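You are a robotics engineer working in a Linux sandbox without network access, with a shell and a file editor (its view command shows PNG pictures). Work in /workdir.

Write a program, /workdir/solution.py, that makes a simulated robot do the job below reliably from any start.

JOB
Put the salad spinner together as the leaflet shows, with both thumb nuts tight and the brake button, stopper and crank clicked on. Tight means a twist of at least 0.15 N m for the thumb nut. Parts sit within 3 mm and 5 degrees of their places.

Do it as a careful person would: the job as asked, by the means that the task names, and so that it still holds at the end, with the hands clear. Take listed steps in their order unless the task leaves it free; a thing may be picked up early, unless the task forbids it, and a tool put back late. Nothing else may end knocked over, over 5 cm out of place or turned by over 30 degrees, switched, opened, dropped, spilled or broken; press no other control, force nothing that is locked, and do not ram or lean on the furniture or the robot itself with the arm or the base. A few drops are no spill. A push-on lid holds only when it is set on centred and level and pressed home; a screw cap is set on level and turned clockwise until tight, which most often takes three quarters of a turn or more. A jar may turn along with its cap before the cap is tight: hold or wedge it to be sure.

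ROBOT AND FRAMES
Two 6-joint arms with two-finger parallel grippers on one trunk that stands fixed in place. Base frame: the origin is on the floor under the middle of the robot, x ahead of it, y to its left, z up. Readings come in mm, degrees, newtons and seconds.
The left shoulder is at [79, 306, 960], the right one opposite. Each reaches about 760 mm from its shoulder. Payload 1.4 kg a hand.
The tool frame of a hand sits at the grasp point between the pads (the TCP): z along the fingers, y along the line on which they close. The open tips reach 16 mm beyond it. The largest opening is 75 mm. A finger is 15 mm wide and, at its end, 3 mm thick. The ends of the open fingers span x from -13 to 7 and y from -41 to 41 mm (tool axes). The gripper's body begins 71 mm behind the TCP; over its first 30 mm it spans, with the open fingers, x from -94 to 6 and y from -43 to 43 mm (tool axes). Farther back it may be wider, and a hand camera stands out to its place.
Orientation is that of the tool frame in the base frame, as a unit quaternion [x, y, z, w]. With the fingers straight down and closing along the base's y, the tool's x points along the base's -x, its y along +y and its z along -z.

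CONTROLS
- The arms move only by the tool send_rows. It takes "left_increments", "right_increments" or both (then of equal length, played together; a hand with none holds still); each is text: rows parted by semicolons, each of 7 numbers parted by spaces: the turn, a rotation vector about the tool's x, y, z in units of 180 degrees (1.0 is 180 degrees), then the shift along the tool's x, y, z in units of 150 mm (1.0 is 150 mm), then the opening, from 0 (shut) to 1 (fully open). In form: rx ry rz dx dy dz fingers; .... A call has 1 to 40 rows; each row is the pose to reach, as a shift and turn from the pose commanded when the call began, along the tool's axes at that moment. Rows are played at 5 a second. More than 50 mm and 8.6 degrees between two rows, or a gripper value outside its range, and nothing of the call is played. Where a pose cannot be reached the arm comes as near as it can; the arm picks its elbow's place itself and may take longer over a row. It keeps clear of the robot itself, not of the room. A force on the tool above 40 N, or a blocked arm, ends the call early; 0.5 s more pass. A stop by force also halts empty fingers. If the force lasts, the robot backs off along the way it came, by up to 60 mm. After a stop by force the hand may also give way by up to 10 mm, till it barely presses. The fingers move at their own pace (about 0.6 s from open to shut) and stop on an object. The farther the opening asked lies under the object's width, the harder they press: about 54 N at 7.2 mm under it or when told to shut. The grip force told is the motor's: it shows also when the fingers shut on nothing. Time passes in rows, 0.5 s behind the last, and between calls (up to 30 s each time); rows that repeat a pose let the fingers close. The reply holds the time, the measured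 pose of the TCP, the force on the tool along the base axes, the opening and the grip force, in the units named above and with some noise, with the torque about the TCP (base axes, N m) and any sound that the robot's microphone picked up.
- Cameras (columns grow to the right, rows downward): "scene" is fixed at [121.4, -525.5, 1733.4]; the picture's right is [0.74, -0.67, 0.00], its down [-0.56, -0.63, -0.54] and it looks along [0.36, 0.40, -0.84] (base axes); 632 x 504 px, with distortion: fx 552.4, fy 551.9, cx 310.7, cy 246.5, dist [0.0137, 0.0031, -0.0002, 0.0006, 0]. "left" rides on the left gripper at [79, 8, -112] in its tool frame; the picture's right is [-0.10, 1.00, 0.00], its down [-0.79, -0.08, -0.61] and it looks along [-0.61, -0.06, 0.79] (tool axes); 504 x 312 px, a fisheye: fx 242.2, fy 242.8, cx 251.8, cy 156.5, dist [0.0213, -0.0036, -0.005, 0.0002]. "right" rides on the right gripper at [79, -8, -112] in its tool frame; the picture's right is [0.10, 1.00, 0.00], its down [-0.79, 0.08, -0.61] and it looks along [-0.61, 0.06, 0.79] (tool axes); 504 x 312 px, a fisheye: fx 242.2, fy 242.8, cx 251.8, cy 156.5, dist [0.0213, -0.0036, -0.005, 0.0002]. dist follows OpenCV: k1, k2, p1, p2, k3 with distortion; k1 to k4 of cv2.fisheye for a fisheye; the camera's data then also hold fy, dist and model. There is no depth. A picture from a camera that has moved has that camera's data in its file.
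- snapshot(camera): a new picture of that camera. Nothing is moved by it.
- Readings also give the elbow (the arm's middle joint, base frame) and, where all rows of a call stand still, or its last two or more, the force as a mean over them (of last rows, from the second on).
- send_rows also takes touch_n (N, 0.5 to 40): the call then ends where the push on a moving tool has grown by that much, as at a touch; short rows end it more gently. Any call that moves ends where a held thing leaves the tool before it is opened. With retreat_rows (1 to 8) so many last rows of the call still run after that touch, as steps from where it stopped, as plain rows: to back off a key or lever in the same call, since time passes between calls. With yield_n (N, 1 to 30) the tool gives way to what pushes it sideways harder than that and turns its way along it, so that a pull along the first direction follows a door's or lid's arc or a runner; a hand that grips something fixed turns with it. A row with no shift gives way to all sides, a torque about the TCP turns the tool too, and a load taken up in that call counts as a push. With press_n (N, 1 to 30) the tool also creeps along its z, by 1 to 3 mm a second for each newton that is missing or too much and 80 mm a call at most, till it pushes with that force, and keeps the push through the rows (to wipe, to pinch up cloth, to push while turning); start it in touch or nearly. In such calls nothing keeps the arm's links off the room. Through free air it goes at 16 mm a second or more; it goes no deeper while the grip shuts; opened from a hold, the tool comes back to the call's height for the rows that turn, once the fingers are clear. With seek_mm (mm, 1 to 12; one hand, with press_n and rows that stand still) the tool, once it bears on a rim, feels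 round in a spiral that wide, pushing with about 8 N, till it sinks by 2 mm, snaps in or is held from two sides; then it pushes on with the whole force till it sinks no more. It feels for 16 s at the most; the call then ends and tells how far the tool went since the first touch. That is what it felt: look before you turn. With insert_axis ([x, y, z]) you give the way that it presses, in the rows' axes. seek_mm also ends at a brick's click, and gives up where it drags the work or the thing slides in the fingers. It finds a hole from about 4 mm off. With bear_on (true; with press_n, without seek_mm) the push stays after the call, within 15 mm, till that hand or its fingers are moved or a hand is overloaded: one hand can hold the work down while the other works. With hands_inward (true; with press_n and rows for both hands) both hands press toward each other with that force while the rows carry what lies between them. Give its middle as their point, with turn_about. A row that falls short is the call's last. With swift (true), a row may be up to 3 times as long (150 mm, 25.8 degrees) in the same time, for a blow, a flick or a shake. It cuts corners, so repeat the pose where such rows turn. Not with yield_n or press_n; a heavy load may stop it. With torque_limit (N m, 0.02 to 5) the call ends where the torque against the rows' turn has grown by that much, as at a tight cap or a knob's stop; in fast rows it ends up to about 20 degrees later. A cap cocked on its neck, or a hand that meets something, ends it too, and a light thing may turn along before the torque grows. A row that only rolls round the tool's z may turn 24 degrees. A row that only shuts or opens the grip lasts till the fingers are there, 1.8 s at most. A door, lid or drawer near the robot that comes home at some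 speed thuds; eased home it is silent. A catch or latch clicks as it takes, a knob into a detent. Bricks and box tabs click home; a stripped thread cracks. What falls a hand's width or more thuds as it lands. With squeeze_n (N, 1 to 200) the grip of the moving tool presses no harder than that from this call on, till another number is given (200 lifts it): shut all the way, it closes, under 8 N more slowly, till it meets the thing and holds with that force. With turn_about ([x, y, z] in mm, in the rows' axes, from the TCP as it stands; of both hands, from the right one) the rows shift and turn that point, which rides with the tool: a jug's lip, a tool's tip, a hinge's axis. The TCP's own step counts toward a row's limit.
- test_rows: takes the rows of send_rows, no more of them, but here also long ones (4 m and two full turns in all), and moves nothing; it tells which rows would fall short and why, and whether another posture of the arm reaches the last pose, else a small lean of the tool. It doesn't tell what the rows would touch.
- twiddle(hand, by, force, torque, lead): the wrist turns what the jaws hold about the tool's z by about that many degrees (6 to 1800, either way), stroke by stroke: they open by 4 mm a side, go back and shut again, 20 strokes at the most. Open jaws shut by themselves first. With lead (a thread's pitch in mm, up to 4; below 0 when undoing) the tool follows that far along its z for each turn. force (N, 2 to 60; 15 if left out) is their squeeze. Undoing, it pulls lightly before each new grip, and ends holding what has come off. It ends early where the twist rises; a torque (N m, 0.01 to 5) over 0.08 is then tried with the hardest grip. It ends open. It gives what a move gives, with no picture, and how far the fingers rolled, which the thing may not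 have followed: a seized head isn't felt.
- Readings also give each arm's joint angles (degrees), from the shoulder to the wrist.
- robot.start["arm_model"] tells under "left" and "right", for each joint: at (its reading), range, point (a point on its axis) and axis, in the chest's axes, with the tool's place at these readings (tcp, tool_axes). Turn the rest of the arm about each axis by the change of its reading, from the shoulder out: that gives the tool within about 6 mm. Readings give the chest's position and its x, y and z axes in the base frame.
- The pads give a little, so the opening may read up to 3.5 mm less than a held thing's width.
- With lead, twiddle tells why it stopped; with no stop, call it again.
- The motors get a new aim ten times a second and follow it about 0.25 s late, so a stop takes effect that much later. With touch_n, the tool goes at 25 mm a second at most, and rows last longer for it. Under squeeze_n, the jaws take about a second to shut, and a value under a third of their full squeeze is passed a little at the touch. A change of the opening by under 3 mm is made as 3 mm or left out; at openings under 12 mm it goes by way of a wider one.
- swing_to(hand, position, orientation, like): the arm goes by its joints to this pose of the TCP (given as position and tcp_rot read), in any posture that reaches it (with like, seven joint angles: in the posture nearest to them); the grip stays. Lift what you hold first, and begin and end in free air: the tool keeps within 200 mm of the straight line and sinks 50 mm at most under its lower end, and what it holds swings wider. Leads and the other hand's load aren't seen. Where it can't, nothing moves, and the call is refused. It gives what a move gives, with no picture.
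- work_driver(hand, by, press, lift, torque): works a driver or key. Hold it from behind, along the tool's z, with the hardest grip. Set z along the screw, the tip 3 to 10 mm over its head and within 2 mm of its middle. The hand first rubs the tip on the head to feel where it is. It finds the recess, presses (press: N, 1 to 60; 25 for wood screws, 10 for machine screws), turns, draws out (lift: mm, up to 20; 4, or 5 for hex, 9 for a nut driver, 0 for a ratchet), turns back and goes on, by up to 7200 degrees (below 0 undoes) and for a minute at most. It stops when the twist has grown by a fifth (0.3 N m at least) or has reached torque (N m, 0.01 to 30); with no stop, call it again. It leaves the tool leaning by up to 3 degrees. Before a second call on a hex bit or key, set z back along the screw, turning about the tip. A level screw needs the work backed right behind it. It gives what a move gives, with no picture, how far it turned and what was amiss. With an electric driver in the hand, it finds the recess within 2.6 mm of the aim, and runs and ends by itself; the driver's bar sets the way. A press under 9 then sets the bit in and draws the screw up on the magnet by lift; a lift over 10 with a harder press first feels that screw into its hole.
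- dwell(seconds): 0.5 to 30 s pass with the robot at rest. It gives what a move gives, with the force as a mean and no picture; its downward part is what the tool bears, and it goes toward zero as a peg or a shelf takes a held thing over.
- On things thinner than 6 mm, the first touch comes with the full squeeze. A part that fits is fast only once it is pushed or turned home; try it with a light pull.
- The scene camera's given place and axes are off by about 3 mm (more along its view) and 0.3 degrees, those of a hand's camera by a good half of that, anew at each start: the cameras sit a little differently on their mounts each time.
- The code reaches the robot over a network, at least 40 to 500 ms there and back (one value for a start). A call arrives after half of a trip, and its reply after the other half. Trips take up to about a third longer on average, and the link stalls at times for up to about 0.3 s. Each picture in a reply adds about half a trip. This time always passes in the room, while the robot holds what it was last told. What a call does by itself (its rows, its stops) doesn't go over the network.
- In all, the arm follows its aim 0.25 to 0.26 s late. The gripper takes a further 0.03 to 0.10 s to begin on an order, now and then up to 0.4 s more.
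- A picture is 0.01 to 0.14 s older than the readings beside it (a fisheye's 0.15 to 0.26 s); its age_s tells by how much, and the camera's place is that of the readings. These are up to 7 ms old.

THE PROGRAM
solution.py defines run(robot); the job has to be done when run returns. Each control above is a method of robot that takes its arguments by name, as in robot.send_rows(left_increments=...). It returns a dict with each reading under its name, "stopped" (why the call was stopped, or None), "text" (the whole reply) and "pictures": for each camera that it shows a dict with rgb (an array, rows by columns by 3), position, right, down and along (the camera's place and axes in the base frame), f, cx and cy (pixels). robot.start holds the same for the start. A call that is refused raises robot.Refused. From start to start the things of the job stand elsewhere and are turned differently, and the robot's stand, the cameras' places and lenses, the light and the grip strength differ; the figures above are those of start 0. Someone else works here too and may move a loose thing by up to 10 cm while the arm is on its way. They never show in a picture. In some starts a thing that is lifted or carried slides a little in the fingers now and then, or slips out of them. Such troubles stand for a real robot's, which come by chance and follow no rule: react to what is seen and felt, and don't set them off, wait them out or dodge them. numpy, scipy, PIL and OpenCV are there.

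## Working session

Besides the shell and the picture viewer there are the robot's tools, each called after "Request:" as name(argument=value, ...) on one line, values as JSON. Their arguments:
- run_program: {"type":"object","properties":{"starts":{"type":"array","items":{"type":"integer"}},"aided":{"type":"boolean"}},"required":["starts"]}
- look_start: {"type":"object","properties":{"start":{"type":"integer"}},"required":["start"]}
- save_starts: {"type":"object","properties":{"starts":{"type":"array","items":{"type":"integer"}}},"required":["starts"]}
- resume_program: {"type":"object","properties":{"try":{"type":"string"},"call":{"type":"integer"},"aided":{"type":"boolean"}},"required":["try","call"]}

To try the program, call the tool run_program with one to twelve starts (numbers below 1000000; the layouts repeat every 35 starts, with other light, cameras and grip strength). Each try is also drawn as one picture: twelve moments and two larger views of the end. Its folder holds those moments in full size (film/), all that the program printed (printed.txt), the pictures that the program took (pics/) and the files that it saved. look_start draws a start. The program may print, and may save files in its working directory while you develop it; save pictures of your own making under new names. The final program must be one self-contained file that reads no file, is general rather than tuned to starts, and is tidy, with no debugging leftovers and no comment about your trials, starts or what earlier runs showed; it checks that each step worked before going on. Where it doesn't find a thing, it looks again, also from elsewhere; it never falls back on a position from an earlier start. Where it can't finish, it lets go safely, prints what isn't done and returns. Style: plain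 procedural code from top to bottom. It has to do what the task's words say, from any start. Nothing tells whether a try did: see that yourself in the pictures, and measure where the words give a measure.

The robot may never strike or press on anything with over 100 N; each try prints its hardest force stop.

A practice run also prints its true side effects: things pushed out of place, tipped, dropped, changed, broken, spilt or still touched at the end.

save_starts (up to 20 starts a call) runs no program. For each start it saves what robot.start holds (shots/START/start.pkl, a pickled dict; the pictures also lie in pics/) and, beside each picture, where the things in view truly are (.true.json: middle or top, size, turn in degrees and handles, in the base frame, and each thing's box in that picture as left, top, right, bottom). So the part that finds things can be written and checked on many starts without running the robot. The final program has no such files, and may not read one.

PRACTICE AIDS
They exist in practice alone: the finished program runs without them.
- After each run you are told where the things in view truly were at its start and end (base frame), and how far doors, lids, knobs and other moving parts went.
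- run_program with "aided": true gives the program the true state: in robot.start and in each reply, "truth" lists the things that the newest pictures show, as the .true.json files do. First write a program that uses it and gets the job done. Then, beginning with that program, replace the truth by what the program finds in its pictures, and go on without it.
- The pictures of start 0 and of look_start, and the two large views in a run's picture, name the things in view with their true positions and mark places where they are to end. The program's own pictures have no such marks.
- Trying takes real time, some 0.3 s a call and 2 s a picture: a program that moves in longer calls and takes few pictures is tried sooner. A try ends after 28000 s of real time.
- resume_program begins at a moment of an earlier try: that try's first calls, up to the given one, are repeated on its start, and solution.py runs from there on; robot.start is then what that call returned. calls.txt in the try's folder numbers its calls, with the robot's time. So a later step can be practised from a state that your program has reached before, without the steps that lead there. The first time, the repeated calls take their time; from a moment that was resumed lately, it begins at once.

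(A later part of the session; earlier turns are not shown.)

```bash
cd /workdir/dev; ls -la *.py *.sh | head -80; wc -l k.py c.py s.py f.py p.py m.py v.py g.py h.py j1.py j2.py; cat mk.sh
```

```text
-rw-r--r-- 1 agent agent   796 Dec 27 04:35 bench.py
-rw-r--r-- 1 agent agent  1372 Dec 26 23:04 c.py
-rw-r--r-- 1 agent agent  5042 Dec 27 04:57 dbg.py
-rw-r--r-- 1 agent agent  2042 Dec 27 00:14 dry.py
-rw-r--r-- 1 agent agent   262 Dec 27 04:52 ed.py
-rw-r--r-- 1 agent agent  1703 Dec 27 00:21 ev.py
-rw-r--r-- 1 agent agent  6599 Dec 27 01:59 f.py
-rw-r--r-- 1 agent agent  5540 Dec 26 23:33 f_old.py
-rw-r--r-- 1 agent agent  4648 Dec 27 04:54 g.py
-rw-r--r-- 1 agent agent 13524 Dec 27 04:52 h.py
-rw-r--r-- 1 agent agent  9245 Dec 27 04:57 j1.py
-rw-r--r-- 1 agent agent 16937 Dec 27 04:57 j2.py
-rw-r--r-- 1 agent agent  4612 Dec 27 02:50 k.py
-rw-r--r-- 1 agent agent  1050 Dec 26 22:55 kin0.py
-rw-r--r-- 1 agent agent    21 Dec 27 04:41 last.py
-rw-r--r-- 1 agent agent   401 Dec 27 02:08 lay.py
-rw-r--r-- 1 agent agent  6120 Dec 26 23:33 lib.py
-rw-r--r-- 1 agent agent  8330 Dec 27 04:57 m.py
-rw-r--r-- 1 agent agent  1454 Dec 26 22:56 m0.py
-rwxr-xr-x 1 agent agent   219 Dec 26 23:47 mk.sh
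-rw-r--r-- 1 agent agent   564 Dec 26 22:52 mont.py
-rw-r--r-- 1 agent agent  1274 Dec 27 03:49 ov.py
-rw-r--r-- 1 agent agent  5373 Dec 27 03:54 p.py
-rw-r--r-- 1 agent agent   769 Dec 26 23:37 pics.py
-rw-r--r-- 1 agent agent   791 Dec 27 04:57 r1.py
-rw-r--r-- 1 agent agent  1414 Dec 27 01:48 r2.py
-rw-r--r-- 1 agent agent   511 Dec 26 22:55 rec.py
-rw-r--r-- 1 agent agent   702 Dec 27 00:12 rep.py
-rw-r--r-- 1 agent agent   689 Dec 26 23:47 res.py
-rw-r--r-- 1 agent agent  6939 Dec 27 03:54 s.py
-rw-r--r-- 1 agent agent  1641 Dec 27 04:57 sm.py
-rw-r--r-- 1 agent agent   391 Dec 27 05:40 sm2.py
-rw-r--r-- 1 agent agent  2393 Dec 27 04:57 sol.py
-rw-r--r-- 1 agent agent 23066 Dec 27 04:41 st.py
-rw-r--r-- 1 agent agent   434 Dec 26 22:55 t1.py
-rw-r--r-- 1 agent agent   382 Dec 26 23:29 t10.py
-rw-r--r-- 1 agent agent  1116 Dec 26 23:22 t11.py
-rw-r--r-- 1 agent agent  8593 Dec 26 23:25 t12.py
-rw-r--r-- 1 agent agent  1770 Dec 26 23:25 t13.py
-rw-r--r-- 1 agent agent   376 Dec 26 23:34 t14.py
-rw-r--r-- 1 agent agent  1458 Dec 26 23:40 t15.py
-rw-r--r-- 1 agent agent  1067 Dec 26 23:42 t16.py
-rw-r--r-- 1 agent agent   434 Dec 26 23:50 t17.py
-rw-r--r-- 1 agent agent   432 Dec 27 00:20 t18.py
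-rw-r--r-- 1 agent agent   700 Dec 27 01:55 t19.py
-rw-r--r-- 1 agent agent  1602 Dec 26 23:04 t2.py
-rw-r--r-- 1 agent agent   814 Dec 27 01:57 t20.py
-rw-r--r-- 1 agent agent   761 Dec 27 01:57 t21.py
-rw-r--r-- 1 agent agent  1458 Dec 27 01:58 t22.py
-rw-r--r-- 1 agent agent  1951 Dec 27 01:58 t23.py
-rw-r--r-- 1 agent agent  1274 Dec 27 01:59 t24.py
-rw-r--r-- 1 agent agent  2205 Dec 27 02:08 t25.py
-rw-r--r-- 1 agent agent  1741 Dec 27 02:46 t26.py
-rw-r--r-- 1 agent agent  1844 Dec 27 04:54 t27.py
-rw-r--r-- 1 agent agent   684 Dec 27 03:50 t28.py
-rw-r--r-- 1 agent agent  1091 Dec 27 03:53 t29.py
-rw-r--r-- 1 agent agent  1296 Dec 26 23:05 t3.py
-rw-r--r-- 1 agent agent  1051 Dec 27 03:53 t30.py
-rw-r--r-- 1 agent agent  1372 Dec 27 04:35 t31.py
-rw-r--r-- 1 agent agent   852 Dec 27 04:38 t32.py
-rw-r--r-- 1 agent agent   865 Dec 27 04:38 t33.py
-rw-r--r-- 1 agent agent  1367 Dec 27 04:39 t34.py
-rw-r--r-- 1 agent agent   410 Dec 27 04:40 t35.py
-rw-r--r-- 1 agent agent   792 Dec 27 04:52 t36.py
-rw-r--r-- 1 agent agent   930 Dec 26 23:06 t4.py
-rw-r--r-- 1 agent agent  1480 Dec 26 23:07 t5.py
-rw-r--r-- 1 agent agent  1243 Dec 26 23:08 t6.py
-rw-r--r-- 1 agent agent  1675 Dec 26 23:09 t7.py
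-rw-r--r-- 1 agent agent  1778 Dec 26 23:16 t8.py
-rw-r--r-- 1 agent agent  3536 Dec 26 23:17 t9.py
-rw-r--r-- 1 agent agent 11119 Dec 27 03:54 v.py
-rw-r--r-- 1 agent agent  2640 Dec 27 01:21 x.py
-rw-r--r-- 1 agent agent  2229 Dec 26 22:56 x2.py
-rw-r--r-- 1 agent agent  2396 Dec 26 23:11 x3.py
  133 k.py
   32 c.py
  120 s.py
  116 f.py
   85 p.py
  188 m.py
  203 v.py
   87 g.py
  264 h.py
  181 j1.py
  361 j2.py
 1770 total
#!/bin/bash
# usage: mk.sh files... ; concatenates dev sources into solution.py
cd /workdir/dev; cat k.py c.py s.py f.py p.py m.py v.py g.py h.py j*.py dbg.py "$@" > ../solution.py; python3 -m py_compile ../solution.py
```

```bash
cd /workdir/dev; cat k.py c.py s.py p.py
```

```text
import math

import cv2
import numpy as np
from scipy import ndimage
from scipy.spatial import ConvexHull
from scipy.spatial.transform import Rotation

# ---------------------------------------------------------------- poses

DOWN = np.diag([-1.0, 1.0, -1.0])
UP = np.array([0.0, 0.0, 1.0])


def rot(axis, degrees):
    c, s = math.cos(math.radians(degrees)), math.sin(math.radians(degrees))
    if axis == "x":
        return np.array([[1, 0, 0], [0, c, -s], [0, s, c]])
    if axis == "y":
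        return np.array([[c, 0, s], [0, 1, 0], [-s, 0, c]])
    return np.array([[c, -s, 0], [s, c, 0], [0, 0, 1]])


def pose(point=(0, 0, 0), axes=None):
    T = np.eye(4)
    T[:3, 3] = point
    if axes is not None:
        T[:3, :3] = axes
    return T


def inverse(T):
    return pose(-T[:3, :3].T @ T[:3, 3], T[:3, :3].T)


def apply(T, points):
    return np.asarray(points, float) @ T[:3, :3].T + T[:3, 3]


def turn_matrix(vector):
    return cv2.Rodrigues(np.radians(np.asarray(vector, float)))[0]


def turn_vector(axes):
    return Rotation.from_matrix(axes).as_rotvec(degrees=True)


def shifted(T, shift):
    return pose(shift) @ T


def nudged(T, step):
    """T shifted by step[:3] and turned about its own origin by step[3:], in its parent's axes."""
    return pose(T[:3, 3] + step[:3], turn_matrix(step[3:]) @ T[:3, :3])


def difference(A, B):
    """The step that nudges B to A."""
    return np.r_[A[:3, 3] - B[:3, 3], turn_vector(A[:3, :3] @ B[:3, :3].T)]


def wrap(degrees):
    return (degrees + 180.0) % 360.0 - 180.0


def bearing(vector):
    return math.degrees(math.atan2(vector[1], vector[0]))


def apart(A, B):
    """The level distance between two poses."""
    return math.hypot(*(A - B)[:2, 3])


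def hand_axes(heading, tilt, lean=0.0):
    """Fingers down, pointing by tilt toward heading and by lean to the left of it, with the camera behind them."""
    return rot("z", heading) @ rot("x", lean) @ rot("y", -tilt) @ DOWN


# ---------------------------------------------------------------- arm geometry

ARM_BASE = {"left": np.array([60.0, 300.0, 960.0]), "right": np.array([60.0, -300.0, 960.0])}
LINKS = np.array([[0, 0, 0], [20, 0, 0], [0, 0, 264], [245, 0, 60], [0, 0, -74], [0, 0, 0]], float)
JOINT_AXES = "zyyyxz"
TCP_IN_WRIST = pose([-44.0, 0.0, -166.3], DOWN)
JOINT_LOW = np.array([-148.0, -88.0, -88.0, -178.0, -88.0, -118.0])
JOINT_HIGH = np.array([148.0, 118.0, 85.0, -2.0, 88.0, 118.0])


def joints_of(reply, hand):
    """The six joint readings, counted about the base's axes from the arm's square posture."""
    a = reply[hand + "_joint angles"]
    side = 1.0 if hand == "right" else -1.0
    return np.array([side * a[0], a[1], a[3] - 90.0, a[4] - 90.0, side * (90.0 - a[5]), -side * a[6]])


def chain(hand, q):
    """The TCP's pose, and a point on each joint's axis with that axis."""
    point, axes, points, spins = ARM_BASE[hand], np.eye(3), [], []
    for link, name, angle in zip(LINKS, JOINT_AXES, q):
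        point = point + axes @ link
        points.append(point)
        spins.append(axes[:, "xyz".index(name)])
        axes = axes @ rot(name, angle)
    return pose(point, axes) @ TCP_IN_WRIST, np.array(points), np.array(spins)


def forward(hand, q):
    return chain(hand, q)[0]


def jacobian(hand, q):
    """Shift (mm) and turn (degrees) of the TCP for one degree of each joint."""
    T, points, spins = chain(hand, q)
    return np.vstack([np.radians(np.cross(spins, T[:3, 3] - points)).T, spins.T])


def solve_joints(hand, T):
    """The elbow-up joint angles for a pose of the TCP, or for an array of poses; NaN beyond the arm's length."""
    wrist = T @ inverse(TCP_IN_WRIST)
    x, y, z = np.moveaxis(wrist[..., :3, 3] - ARM_BASE[hand], -1, 0)
    swing = np.arctan2(y, x)
    c, s = np.cos(swing)[..., None], np.sin(swing)[..., None]
    ahead, across = c * wrist[..., 0, :3] + s * wrist[..., 1, :3], c * wrist[..., 1, :3] - s * wrist[..., 0, :3]
    pitch = np.arctan2(ahead[..., 2], wrist[..., 2, 2])
    side, roll = -np.arcsin(np.clip(across[..., 2], -1, 1)), np.arctan2(across[..., 0], across[..., 1])
    out, up = np.hypot(x, y) - 20.0 + 74.0 * np.sin(pitch), z + 74.0 * np.cos(pitch)
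    upper, fore = 264.0, math.hypot(245.0, 60.0)
    cosine = (out ** 2 + up ** 2 - upper ** 2 - fore ** 2) / (2 * upper * fore)
    bend = np.arccos(np.where(np.abs(cosine) < 1, cosine, np.nan))
    shoulder = np.arctan2(out, up) - np.arctan2(fore * np.sin(bend), upper + fore * np.cos(bend))
    elbow = bend - math.atan2(245.0, 60.0)
    return np.degrees(np.stack([swing, shoulder, elbow, pitch - shoulder - elbow, side, roll], -1))


# ---------------------------------------------------------------- cameras

def camera_pose(picture):
    axes = np.column_stack([picture["right"], picture["down"], picture["along"]]).astype(float)
    u, _, vt = np.linalg.svd(axes)
    return pose(picture["position"], u @ vt)


def lens_curve(picture, angle):
    k, a2 = picture["dist"], angle * angle
    return angle * (1 + a2 * (k[0] + a2 * (k[1] + a2 * (k[2] + a2 * k[3]))))


def project(picture, points):
    """Pixels of points given in a hand camera's axes."""
    points = np.asarray(points, float)
    side = np.maximum(np.hypot(points[..., 0], points[..., 1]), 1e-9)
    scale = lens_curve(picture, np.minimum(np.arctan2(side, points[..., 2]), 1.5)) / side
    return np.stack([picture["cx"] + picture["f"] * scale * points[..., 0],
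                     picture["cy"] + picture["fy"] * scale * points[..., 1]], -1)


def sight_lines(picture, pixels):
    """Unit directions of pixels, in a hand camera's axes."""
    pixels = np.asarray(pixels, float)
    x, y = (pixels[..., 0] - picture["cx"]) / picture["f"], (pixels[..., 1] - picture["cy"]) / picture["fy"]
    radius = np.maximum(np.hypot(x, y), 1e-9)
    table = np.linspace(0, 1.5, 300)
    angle = np.interp(radius, lens_curve(picture, table), table)
    return np.stack([np.sin(angle) * x / radius, np.sin(angle) * y / radius, np.cos(angle)], -1)


# ---------------------------------------------------------------- solid models

def circle(radius, x=0.0, y=0.0):
    angles = np.linspace(0, 2 * math.pi, 24 if radius < 8 else 36 if radius < 30 else 96, endpoint=False)
    return np.column_stack([x + radius * np.cos(angles), y + radius * np.sin(angles)])


def rounded_box(x0, x1, y0, y1, near=0.0, far=None):
    """A rectangle's outline, with the corners at x0 rounded by near and those at x1 by far."""
    far = near if far is None else far
    points = []
    for k, (x, y, radius) in enumerate([(x1, y1, far), (x0, y1, near), (x0, y0, near), (x1, y0, far)]):
        middle = np.array([x - radius * (1 if k in (0, 3) else -1), y - radius * (1 if k < 2 else -1)])
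        for angle in np.radians(90 * k + np.linspace(0, 90, 7 if radius else 1)):
            points.append(middle + radius * np.array([math.cos(angle), math.sin(angle)]))
    return np.array(points)


def solid(colour, outline, bottom, top, upper_outline=None, edges="so"):
    """An upright convex solid.

    Edges to fit: s its silhouette, t that without its foot, o the rim of its top, m a mere mark at its top;
    k if they are key to the thing's turn.
    """
    upper_outline = outline if upper_outline is None else upper_outline
    n = len(outline)
    low, high = np.c_[outline, np.full(n, bottom)], np.c_[upper_outline, np.full(n, top)]
    normals = np.vstack([np.cross(np.roll(low, -1, 0) - low, high - low), UP, -UP])
    normals /= np.linalg.norm(normals, axis=1, keepdims=True)
    offsets = np.r_[np.sum(normals[:n] * low, 1), top, -bottom]
    index = np.arange(n)
    starts, ends = np.vstack([high, low, low]), np.vstack([np.roll(high, -1, 0), np.roll(low, -1, 0), high])
    faces = np.vstack([np.c_[index, np.full(n, n)], np.c_[index, np.full(n, n + 1)], np.c_[index, np.roll(index, 1)]])
    counts = np.maximum(1, np.round(np.linalg.norm(ends - starts, axis=1) / 4.0)).astype(int)
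    counts[n:2 * n] *= "t" not in edges
    edge = np.repeat(np.arange(3 * n), counts)
    share = np.concatenate([(np.arange(count) + 0.5) / count for count in counts])
    return {"colour": colour, "edges": edges, "normals": normals, "offsets": offsets,
            "corners": np.vstack([low, high]), "middle": high.mean(0) - UP * min(1.0, (top - bottom) / 2),
            "points": starts[edge] + (ends - starts)[edge] * share[:, None], "along": (ends - starts)[edge],
            "faces": faces[edge], "on_rim": edge < n}


def screen(corners):
    """A convex piece of the gripper, which only hides things."""
    planes = ConvexHull(corners).equations
    return {"colour": "hand", "edges": "", "normals": planes[:, :3], "offsets": -planes[:, 3],
            "corners": np.array(corners, float)}


def finger_solids(side):
    tip = [(x, y, z) for x, y, z in [(7, -1, 18), (7, 3.5, 18), (-4, -1, 18), (-4, 3.5, 18),
                                     (9, -1, -4), (9, 7.5, -4), (-24, -1, -4), (-24, 5, -4)]]
    root = tip[4:] + [(10, 25, -53), (10, 25, -70), (10, -1, -70), (-94, -1, -70), (-94, 12, -70), (-50, -1, -28)]
    return [screen([(x, side * y, z) for x, y, z in piece]) for piece in (tip, root)]


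FINGERS = {side: finger_solids(side) for side in (-1, 1)}
PALM = [screen([(x, y, z) for x in (-94, 10) for y in (-62, 62) for z in (-150, -63)])]


def first_hits(scene, lines):
    """For sight lines from the camera: the depth of the first solid met, its colour and its number."""
    depth, number = np.full(len(lines), np.inf), np.full(len(lines), -1)
    colours = []
    for solids, T in scene:
        eye, local = inverse(T)[:3, 3], lines @ T[:3, :3]
        for piece in solids:
            colours.append(piece["colour"])
            if "m" in piece["edges"]:
                continue
            middle = piece["corners"].mean(0)
            reach = np.sum((piece["corners"] - middle) ** 2, 1).max()
            near = np.flatnonzero(np.sum((middle - eye) ** 2) - (local @ (middle - eye)) ** 2 < reach)
            slope = local[near] @ piece["normals"].T
            slope[slope == 0] = 1e-12
            crossing = (piece["offsets"] - piece["normals"] @ eye) / slope
            enter = np.where(slope < 0, crossing, 0).max(1, initial=0)
            leave = np.where(slope > 0, crossing, np.inf).min(1, initial=np.inf)
            hit = (enter < leave) & (enter < depth[near])
            depth[near[hit]], number[near[hit]] = enter[hit], len(colours) - 1
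    return depth, np.array(colours + [""])[number], number


def visible_edges(picture, solids, T, others):
    """Sample points on the edges of a model that the camera sees; T and the others' poses are in its axes."""
    eye = inverse(T)[:3, 3]
    found = {"point": [], "out": [], "crease": [], "colour": [], "source": []}
    for k, piece in enumerate(solids):
        if not piece["edges"]:
            continue
        facing = (piece["normals"] @ eye > piece["offsets"])[piece["faces"]]
        silhouette = (facing[:, 0] != facing[:, 1]) & bool({"s", "t"} & set(piece["edges"]))
        crease = piece["on_rim"] & facing[:, 1] & (("m" in piece["edges"]) | (facing[:, 0] & ("o" in piece["edges"])))
        chosen = np.flatnonzero(silhouette | crease)
        out = np.cross(piece["points"][chosen] - eye, piece["along"][chosen])
        middle = np.where(crease[chosen, None], piece["points"][piece["on_rim"]].mean(0), piece["middle"])
        out *= np.sign(np.sum(out * (piece["points"][chosen] - middle), 1))[:, None]
        found["point"].append(piece["points"][chosen])
        found["out"].append(out / np.maximum(np.linalg.norm(out, axis=1, keepdims=True), 1e-9))
        found["crease"].append(crease[chosen])
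        found["colour"].append(np.full(len(chosen), piece["colour"], dtype="U8"))
        found["source"].append(np.c_[np.full(len(chosen), k), chosen])
    found = {key: np.concatenate(value) for key, value in found.items()}
    seen = apply(T, found["point"])
    distance = np.linalg.norm(seen, axis=1)
    pixel = project(picture, seen)
    normal = project(picture, seen + 0.2 * found["out"] @ T[:3, :3].T) - pixel
    normal /= np.maximum(np.linalg.norm(normal, axis=1, keepdims=True), 1e-9)
    probes = np.concatenate([pixel + step * normal for step in (-2.0, -0.5, 0.5, 2.5)])
    depth, colour, number = (a.reshape(4, -1) for a in first_hits([(solids, T)] + others, sight_lines(picture, probes)))
    height, width = picture["rgb"].shape[:2]
    good = np.all((pixel > 3) & (pixel < (width - 4, height - 4)), 1) & (seen[:, 2] > 0.46 * distance)
    good &= (depth[2] > distance - 3) & ~np.any((colour == "hand") & (depth < distance + 12), 0)
    good &= found["crease"] | ((colour[1] == found["colour"]) & (colour[2] != found["colour"]) & (colour[3] != found["colour"]))
    good &= ~found["crease"] | ((depth[0] > distance - 6) & (depth[3] > distance - 6))
    found.update(pixel=pixel, normal=normal, behind=colour[3])
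    return {key: value[good] for key, value in found.items()}


# ---------------------------------------------------------------- the parts

TABLE, TRAY, PEG = 740.0, 744.0, 750.0
WELL, PORT, DRIVE, IDLER, STUDS = (-54.0, 0.0), (36.0, -56.1), (54.0, 0.0), (22.0, 0.0), ((-12.0, 46.0), (-12.0, -46.0))


def mark(radius, height, x=0.0, y=0.0):
    return solid("mark", circle(radius, x, y), height - 1, height, edges="m")


def part(solids, colour, seed, area, radius, levels=(TRAY, TABLE), marker=None, bulk=None):
    """A model, sought as a patch of colour of about that area around seed. Marker shows how it is turned.

    It takes up that radius around seed, and its origin lies at one of the levels: on a tray, or on the table.
    """
    bulk = [piece for piece in solids if piece["edges"] != "m"] if bulk is None else bulk
    return {"solids": solids, "colour": colour, "seed": np.array(seed, float), "area": area, "radius": radius,
            "levels": levels, "marker": marker, "bulk": bulk}


FORK = [solid("green", rounded_box(-16.7, 16.7, -98.3, -85.5), 80.8, 90, edges="sk"),
        solid("green", rounded_box(9.4, 16.5, -98.5, -89.2), 90, 101, rounded_box(13, 16.6, -98.5, -89.2), "sk"),
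        solid("green", rounded_box(-16.5, -9.4, -98.5, -89.2), 90, 101, rounded_box(-16.6, -13, -98.5, -89.2), "sk")]
BASKET_WALL = solid("white", circle(58.4), 0, 67, circle(72.4), "s")
PARTS = {
    "bowl": part([solid("green", circle(10.65), 5.8, 10, edges="s"), solid("green", circle(4), 10, 18, edges="s"),
                  mark(56.1, 1.1), mark(64.1, 1.9), mark(85.6, 90.7)] + FORK,
                 "green", (0, 0, 10), 360, 80, (TABLE, TABLE), ("green", [(x, -92, 88) for x in (-13, -5, 5, 13)]),
                 [solid("hand", circle(70), 0, 91, circle(87), "")] + FORK),
    "basket": part([BASKET_WALL], "white", (0, 0, 36), 11000, 65,
                   bulk=[BASKET_WALL, solid("white", circle(11), 60, 95, edges="")]),
    "lid": part([solid("green", circle(87.6), -0.3, 0, edges="s"),
                 solid("white", rounded_box(-9.9, 9.9, -100.1, -83.2), -3.2, 1.1, edges="s"),
                 solid("green", circle(10.8, *WELL), 0, 17.1, edges="o"), mark(6.85, 17.1, *WELL),
                 solid("green", circle(11.35, *PORT), 0, 7.4, edges="o"), mark(8.3, 7.4, *PORT), mark(5, 0)]
                + [solid("steel", circle(2.7, *stud), 0, 15.2, edges="s") for stud in STUDS]
                + [solid("steel", circle(1.9, *pin), 0, 9.9, edges="s") for pin in (DRIVE, IDLER)],
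                "green", (0, 0, 0), 17000, 95, (TRAY + 10.4, TABLE + 10.4),
                ("white", [(x, y, 1) for x in (-5, 0, 5) for y in (-96, -90)])),
    "drive gear": part([solid("white", circle(22.2), 0.3, 10, edges="to"), solid("white", circle(4.1), 10, 31.7, edges="s")],
                       "white", (0, 0, 8), 1500, 23, (PEG, TABLE)),
    "idler gear": part([solid("blue", circle(10.05), 0.1, 9.9), mark(2.88, 9.9)], "blue", (0, 0, 5), 340, 12, (PEG, TABLE)),
    "pinion": part([solid("yellow", circle(12.0), 0.3, 10), mark(4.1, 10)], "yellow", (0, 0, 5), 470, 13, (PEG, TABLE)),
    "cover": part([solid("lime", rounded_box(-25.8, 79.8, -27.8, 27.8, 5.8, 17.4), 1, 17.5, edges="s"),
                   solid("lime", rounded_box(-21.9, -2.1, -56, 56), 1, 4.8, edges="s"), mark(4.87, 17.5, *DRIVE)]
                  + [mark(3.3, 4.8, *stud) for stud in STUDS],
                  "lime", (22, 0, 11), 6300, 45,
                  marker=("lime", [(72, 0, 17), (66, 20, 17), (66, -20, 17), (-6, 50, 5), (-18, 50, 5), (-6, -50, 5), (-18, -50, 5)])),
    "first nut": part([solid("black", circle(12.15), 17.8, 27.7, edges="s"), solid("black", circle(7.15), 1.3, 17.8, edges="s")],
                      "black", (0, 0, 19), 600, 20),
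    "spring": part([solid("wire", circle(6.5), 0, 26, edges="s")], "wire", (0, 0, 13), 300, 7),
    "button": part([solid("red", circle(14.05), 0.8, 21.2)], "red", (0, 0, 11), 850, 15),
    "stopper": part([solid("orange", circle(10.7), 8, 19.9, edges="s")], "orange", (0, 0, 14), 440, 12),
    "crank": part([solid("white", circle(26.2), 1.2, 12), solid("lime", circle(6.2, 18, 0), 13.4, 34.9, edges="s")],
                  "white", (0, 0, 8), 1800, 27, marker=("lime", [(18, 0, 18), (18, 0, 25), (18, 0, 32)])),
}
PARTS["lid"]["bulk"][0] = solid("green", circle(87.6), -11, -4, edges="")
PARTS["second nut"] = PARTS["first nut"]
LARGE = ("bowl", "basket", "lid", "cover")

# Where each thing at rest was last seen, by name; the names of those that are put together; and maps of the table.
THINGS, ASSEMBLY, GROUND = {}, ["bowl"], {}
GRID = np.stack(np.meshgrid(np.arange(150, 850, 5.0), np.arange(-700, 700, 5.0), TABLE + 2, indexing="ij"), -1)[:, :, 0]


def ground_at(kind, point):
    cell = np.clip(np.round((point[:2] - GRID[0, 0, :2]) / 5).astype(int), 0, np.array(GRID.shape[:2]) - 1)
    return GROUND[kind][cell[0], cell[1]]


def upright(T, height=None):
    return pose(T[:3, 3] if height is None else np.r_[T[:2, 3], height], rot("z", bearing(T[:3, 0])))


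def note_place(name, T):
    """Records where a thing stands. What is put together with it goes along."""
    T = upright(T)
    if name in THINGS and not PARTS[name]["marker"]:
        T = pose(T[:3, 3], THINGS[name][:3, :3])
    if name in ASSEMBLY and name in THINGS:
        change = T @ inverse(THINGS[name])
        THINGS.update({other: change @ THINGS[other] for other in ASSEMBLY})
    THINGS[name] = T
```

```bash
cd /workdir/dev; cat f.py
```

```text
# ---------------------------------------------------------------- colours and edges

# Each colour is a stretch in the plane of log(red / green) and log(blue / green), from glossy to deep.
COLOURS = {
    "green": ((-0.36, -0.34), (-1.3, -1.2)), "lime": ((-0.16, -0.6), (-0.3, -1.7)),
    "yellow": ((0.1, -0.72), (0.2, -1.9)), "orange": ((0.42, -0.76), (0.65, -1.6)),
    "red": ((0.75, -0.12), (1.7, -0.5)), "blue": ((-0.2, 0.25), (-1.0, 0.8)),
    "white": ((0.0, 0.0), (0.01, -0.04)), "black": ((0.0, 0.02), (0.05, -0.03)), "steel": ((0.0, 0.0), (0.01, -0.04)),
}


def balanced(rgb):
    """The picture with the gripper's grey made neutral and the bright areas brought to one level."""
    image = rgb.astype(np.float32)
    grey = image[272:304, 190:320].mean((0, 1)) + 20.0
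    image *= grey.mean() / grey
    return image * (180.0 / max(60.0, float(np.percentile(image[:240, 30:474].max(2), 85))))


def likeness(colour, rgb):
    """From 0 to 1: how much balanced pixels look like the colour."""
    logs = np.log(np.maximum(rgb, 0) + 8.0)
    start, end = np.array(COLOURS[colour])
    offset, way = np.stack([logs[..., 0] - logs[..., 1], logs[..., 2] - logs[..., 1]], -1) - start, end - start
    offset -= np.clip(offset @ way / (way @ way), 0, 1)[..., None] * way
    match = np.exp(-np.sum(offset ** 2, -1) / (2 * (0.2 if colour == "red" else 0.11) ** 2))
    if colour == "white":
        match *= np.clip((rgb.max(-1) - 55.0) / 35.0, 0, 1)
    if colour == "black":
        match = np.maximum(match * np.clip((115.0 - rgb.max(-1)) / 35.0, 0, 1), np.clip((38.0 - rgb.max(-1)) / 12.0, 0, 1))
    return match


def grey_specks(image):
    """From 0 to 1: how much greyer a small spot is than the coloured ground around it."""
    logs = np.log(cv2.GaussianBlur(image, (0, 0), 0.6) + 8.0)
    tint = logs[..., ::2] - logs[..., 1:2]
    ground = np.dstack([cv2.medianBlur(np.clip(128 + 80 * tint[..., k], 0, 255).astype(np.uint8), 41) for k in (0, 1)]) / 80.0 - 1.6
    depth = np.maximum(np.linalg.norm(ground, axis=2), 1e-3)
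    loss = (depth - np.sum(tint * ground, 2) / depth) / np.maximum(depth, 0.3)
    return cv2.morphologyEx(np.clip(2.5 * loss, 0, 1), cv2.MORPH_CLOSE, cv2.getStructuringElement(cv2.MORPH_ELLIPSE, (7, 7)))


def sample(image, pixels):
    pixels = pixels.astype(np.float32)
    return cv2.remap(image, pixels[..., 0], pixels[..., 1], cv2.INTER_CUBIC, borderMode=cv2.BORDER_REPLICATE)


def find_edges(image, edges, reach):
    """How far along its normal the picture's edge lies from each model edge point, and a weight for it."""
    steps = np.arange(-reach - 3.0, reach + 3.25, 0.5)
    profile = sample(image, edges["pixel"][:, None] + steps[:, None] * edges["normal"][:, None])
    slope = np.linalg.norm(profile[:, 7:-5] - profile[:, 5:-7], axis=2)
    before, after = (np.linalg.norm(profile[:, a:len(steps) - 12 + a] - profile[:, a - 2:len(steps) - 14 + a], axis=2) for a in (6, 8))
    steps = steps[6:-6]
    trust = np.ones_like(slope)
    for colour in set(edges["colour"][~edges["crease"]]):
        rows = (edges["colour"] == colour) & ~edges["crease"]
        match = likeness(colour, profile[rows])
        level = profile[rows].max(2)
        darker = np.clip(3.5 - 5 * level[:, 9:-3] / (level[:, 3:-9] + 1), 0, 1) * (colour == "green")
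        outside = np.minimum(match[:, 11:-1], match[:, 9:-3]) * (1 - darker)
        trust[rows] = np.clip(np.maximum(match[:, 1:-11], match[:, 3:-9]) - outside, 0, 1)
    trust[edges["crease"]] = np.abs(steps) <= (2.0 if reach <= 3 else -1.0)
    score = np.minimum(slope, 30.0) * trust * (slope >= before) * (slope > after) * (1 - 0.4 * np.abs(steps) / reach)
    rows, best = np.arange(len(score)), score.argmax(1)
    peak, low, high = slope[rows, best], before[rows, best], after[rows, best]
    offset = steps[best] + 0.25 * (high - low) / np.maximum(2 * peak - low - high, 1e-6)
    weight = np.clip((peak - 4.0) / 10.0, 0, 1) * np.clip(2 * trust[rows, best] - 0.4, 0, 1) * (score[rows, best] > 0)
    return np.where(weight > 0, offset, 0.0), weight


def find_wire(image, edges, reach):
    """The same for a coil: its whole outline is shifted to where thin detail gives way to plain ground."""
    logs = np.clip(80 * np.log(image / 20.0 + 1), 0, 255)
    detail = np.minimum(np.linalg.norm(logs - cv2.medianBlur(logs.astype(np.uint8), 11), axis=2), 25.0)
    steps = np.arange(-reach, reach + 0.1, reach / 8)
    shifts = np.array([(x, y) for x in steps for y in steps])
    inner, outer = (sample(detail, shifts[:, None] + edges["pixel"] + step * edges["normal"]) for step in (-1.0, 1.5))
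    best = (inner - outer).mean(1).argmax()
    return edges["normal"] @ shifts[best], np.clip((inner[best] - 1.5 * outer[best]) / 10.0, 0, 1)


def fit(view, solids, place, spread, reaches, others):
    """Fits a model to the picture's edges.

    place(x) gives its pose in the camera's axes, and spread how far each x may lie from zero.
    Returns x, its covariance, from 0 to 1 how much of the model's edges was found, and which of its key edges were.
    """
    picture, spread = view["picture"], np.asarray(spread, float)
    x = np.zeros(len(spread))
    for reach in reaches:
        edges = visible_edges(picture, solids, place(x), others + view["hand"])
        if len(edges["pixel"]) < 8:
            return x, np.diag(spread ** 2), 0.0, np.zeros(0)
        offset, weights = (find_wire if solids[0]["colour"] == "wire" else find_edges)(view["image"], edges, reach)
        target = edges["pixel"] + offset[:, None] * edges["normal"]

        def misfit(x):
            return np.sum((project(picture, apply(place(x), edges["point"])) - target) * edges["normal"], 1)

        error = misfit(x)
        slopes = np.column_stack([(misfit(x + 0.01 * unit) - error) / 0.01 for unit in np.eye(len(x))])
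        step = np.zeros(len(x))
        for scale in (0.6, 0.35, 0.25, 0.25):
            trust = weights / (1 + ((error + slopes @ step) / (scale * reach)) ** 2) ** 2 / (0.3 * reach) ** 2
            information = slopes.T @ (slopes * trust[:, None]) + np.diag(spread ** -2)
            step = -np.linalg.solve(information, slopes.T @ (trust * error) + x / spread ** 2)
        x = x + step
    agree = (np.abs(misfit(x)) < 1.0) & (weights > 0.2)
    share = np.minimum(1.0, 20.0 / np.maximum(np.bincount(edges["source"][:, 0]), 1))[edges["source"][:, 0]]
    view["matches"] = [(edges, target, weights)]  #D
    key = np.array(["k" in piece["edges"] for piece in solids])[edges["source"][:, 0]]
    return x, np.linalg.inv(information), float(share @ agree / (share.sum() + 2)), agree[key]
```

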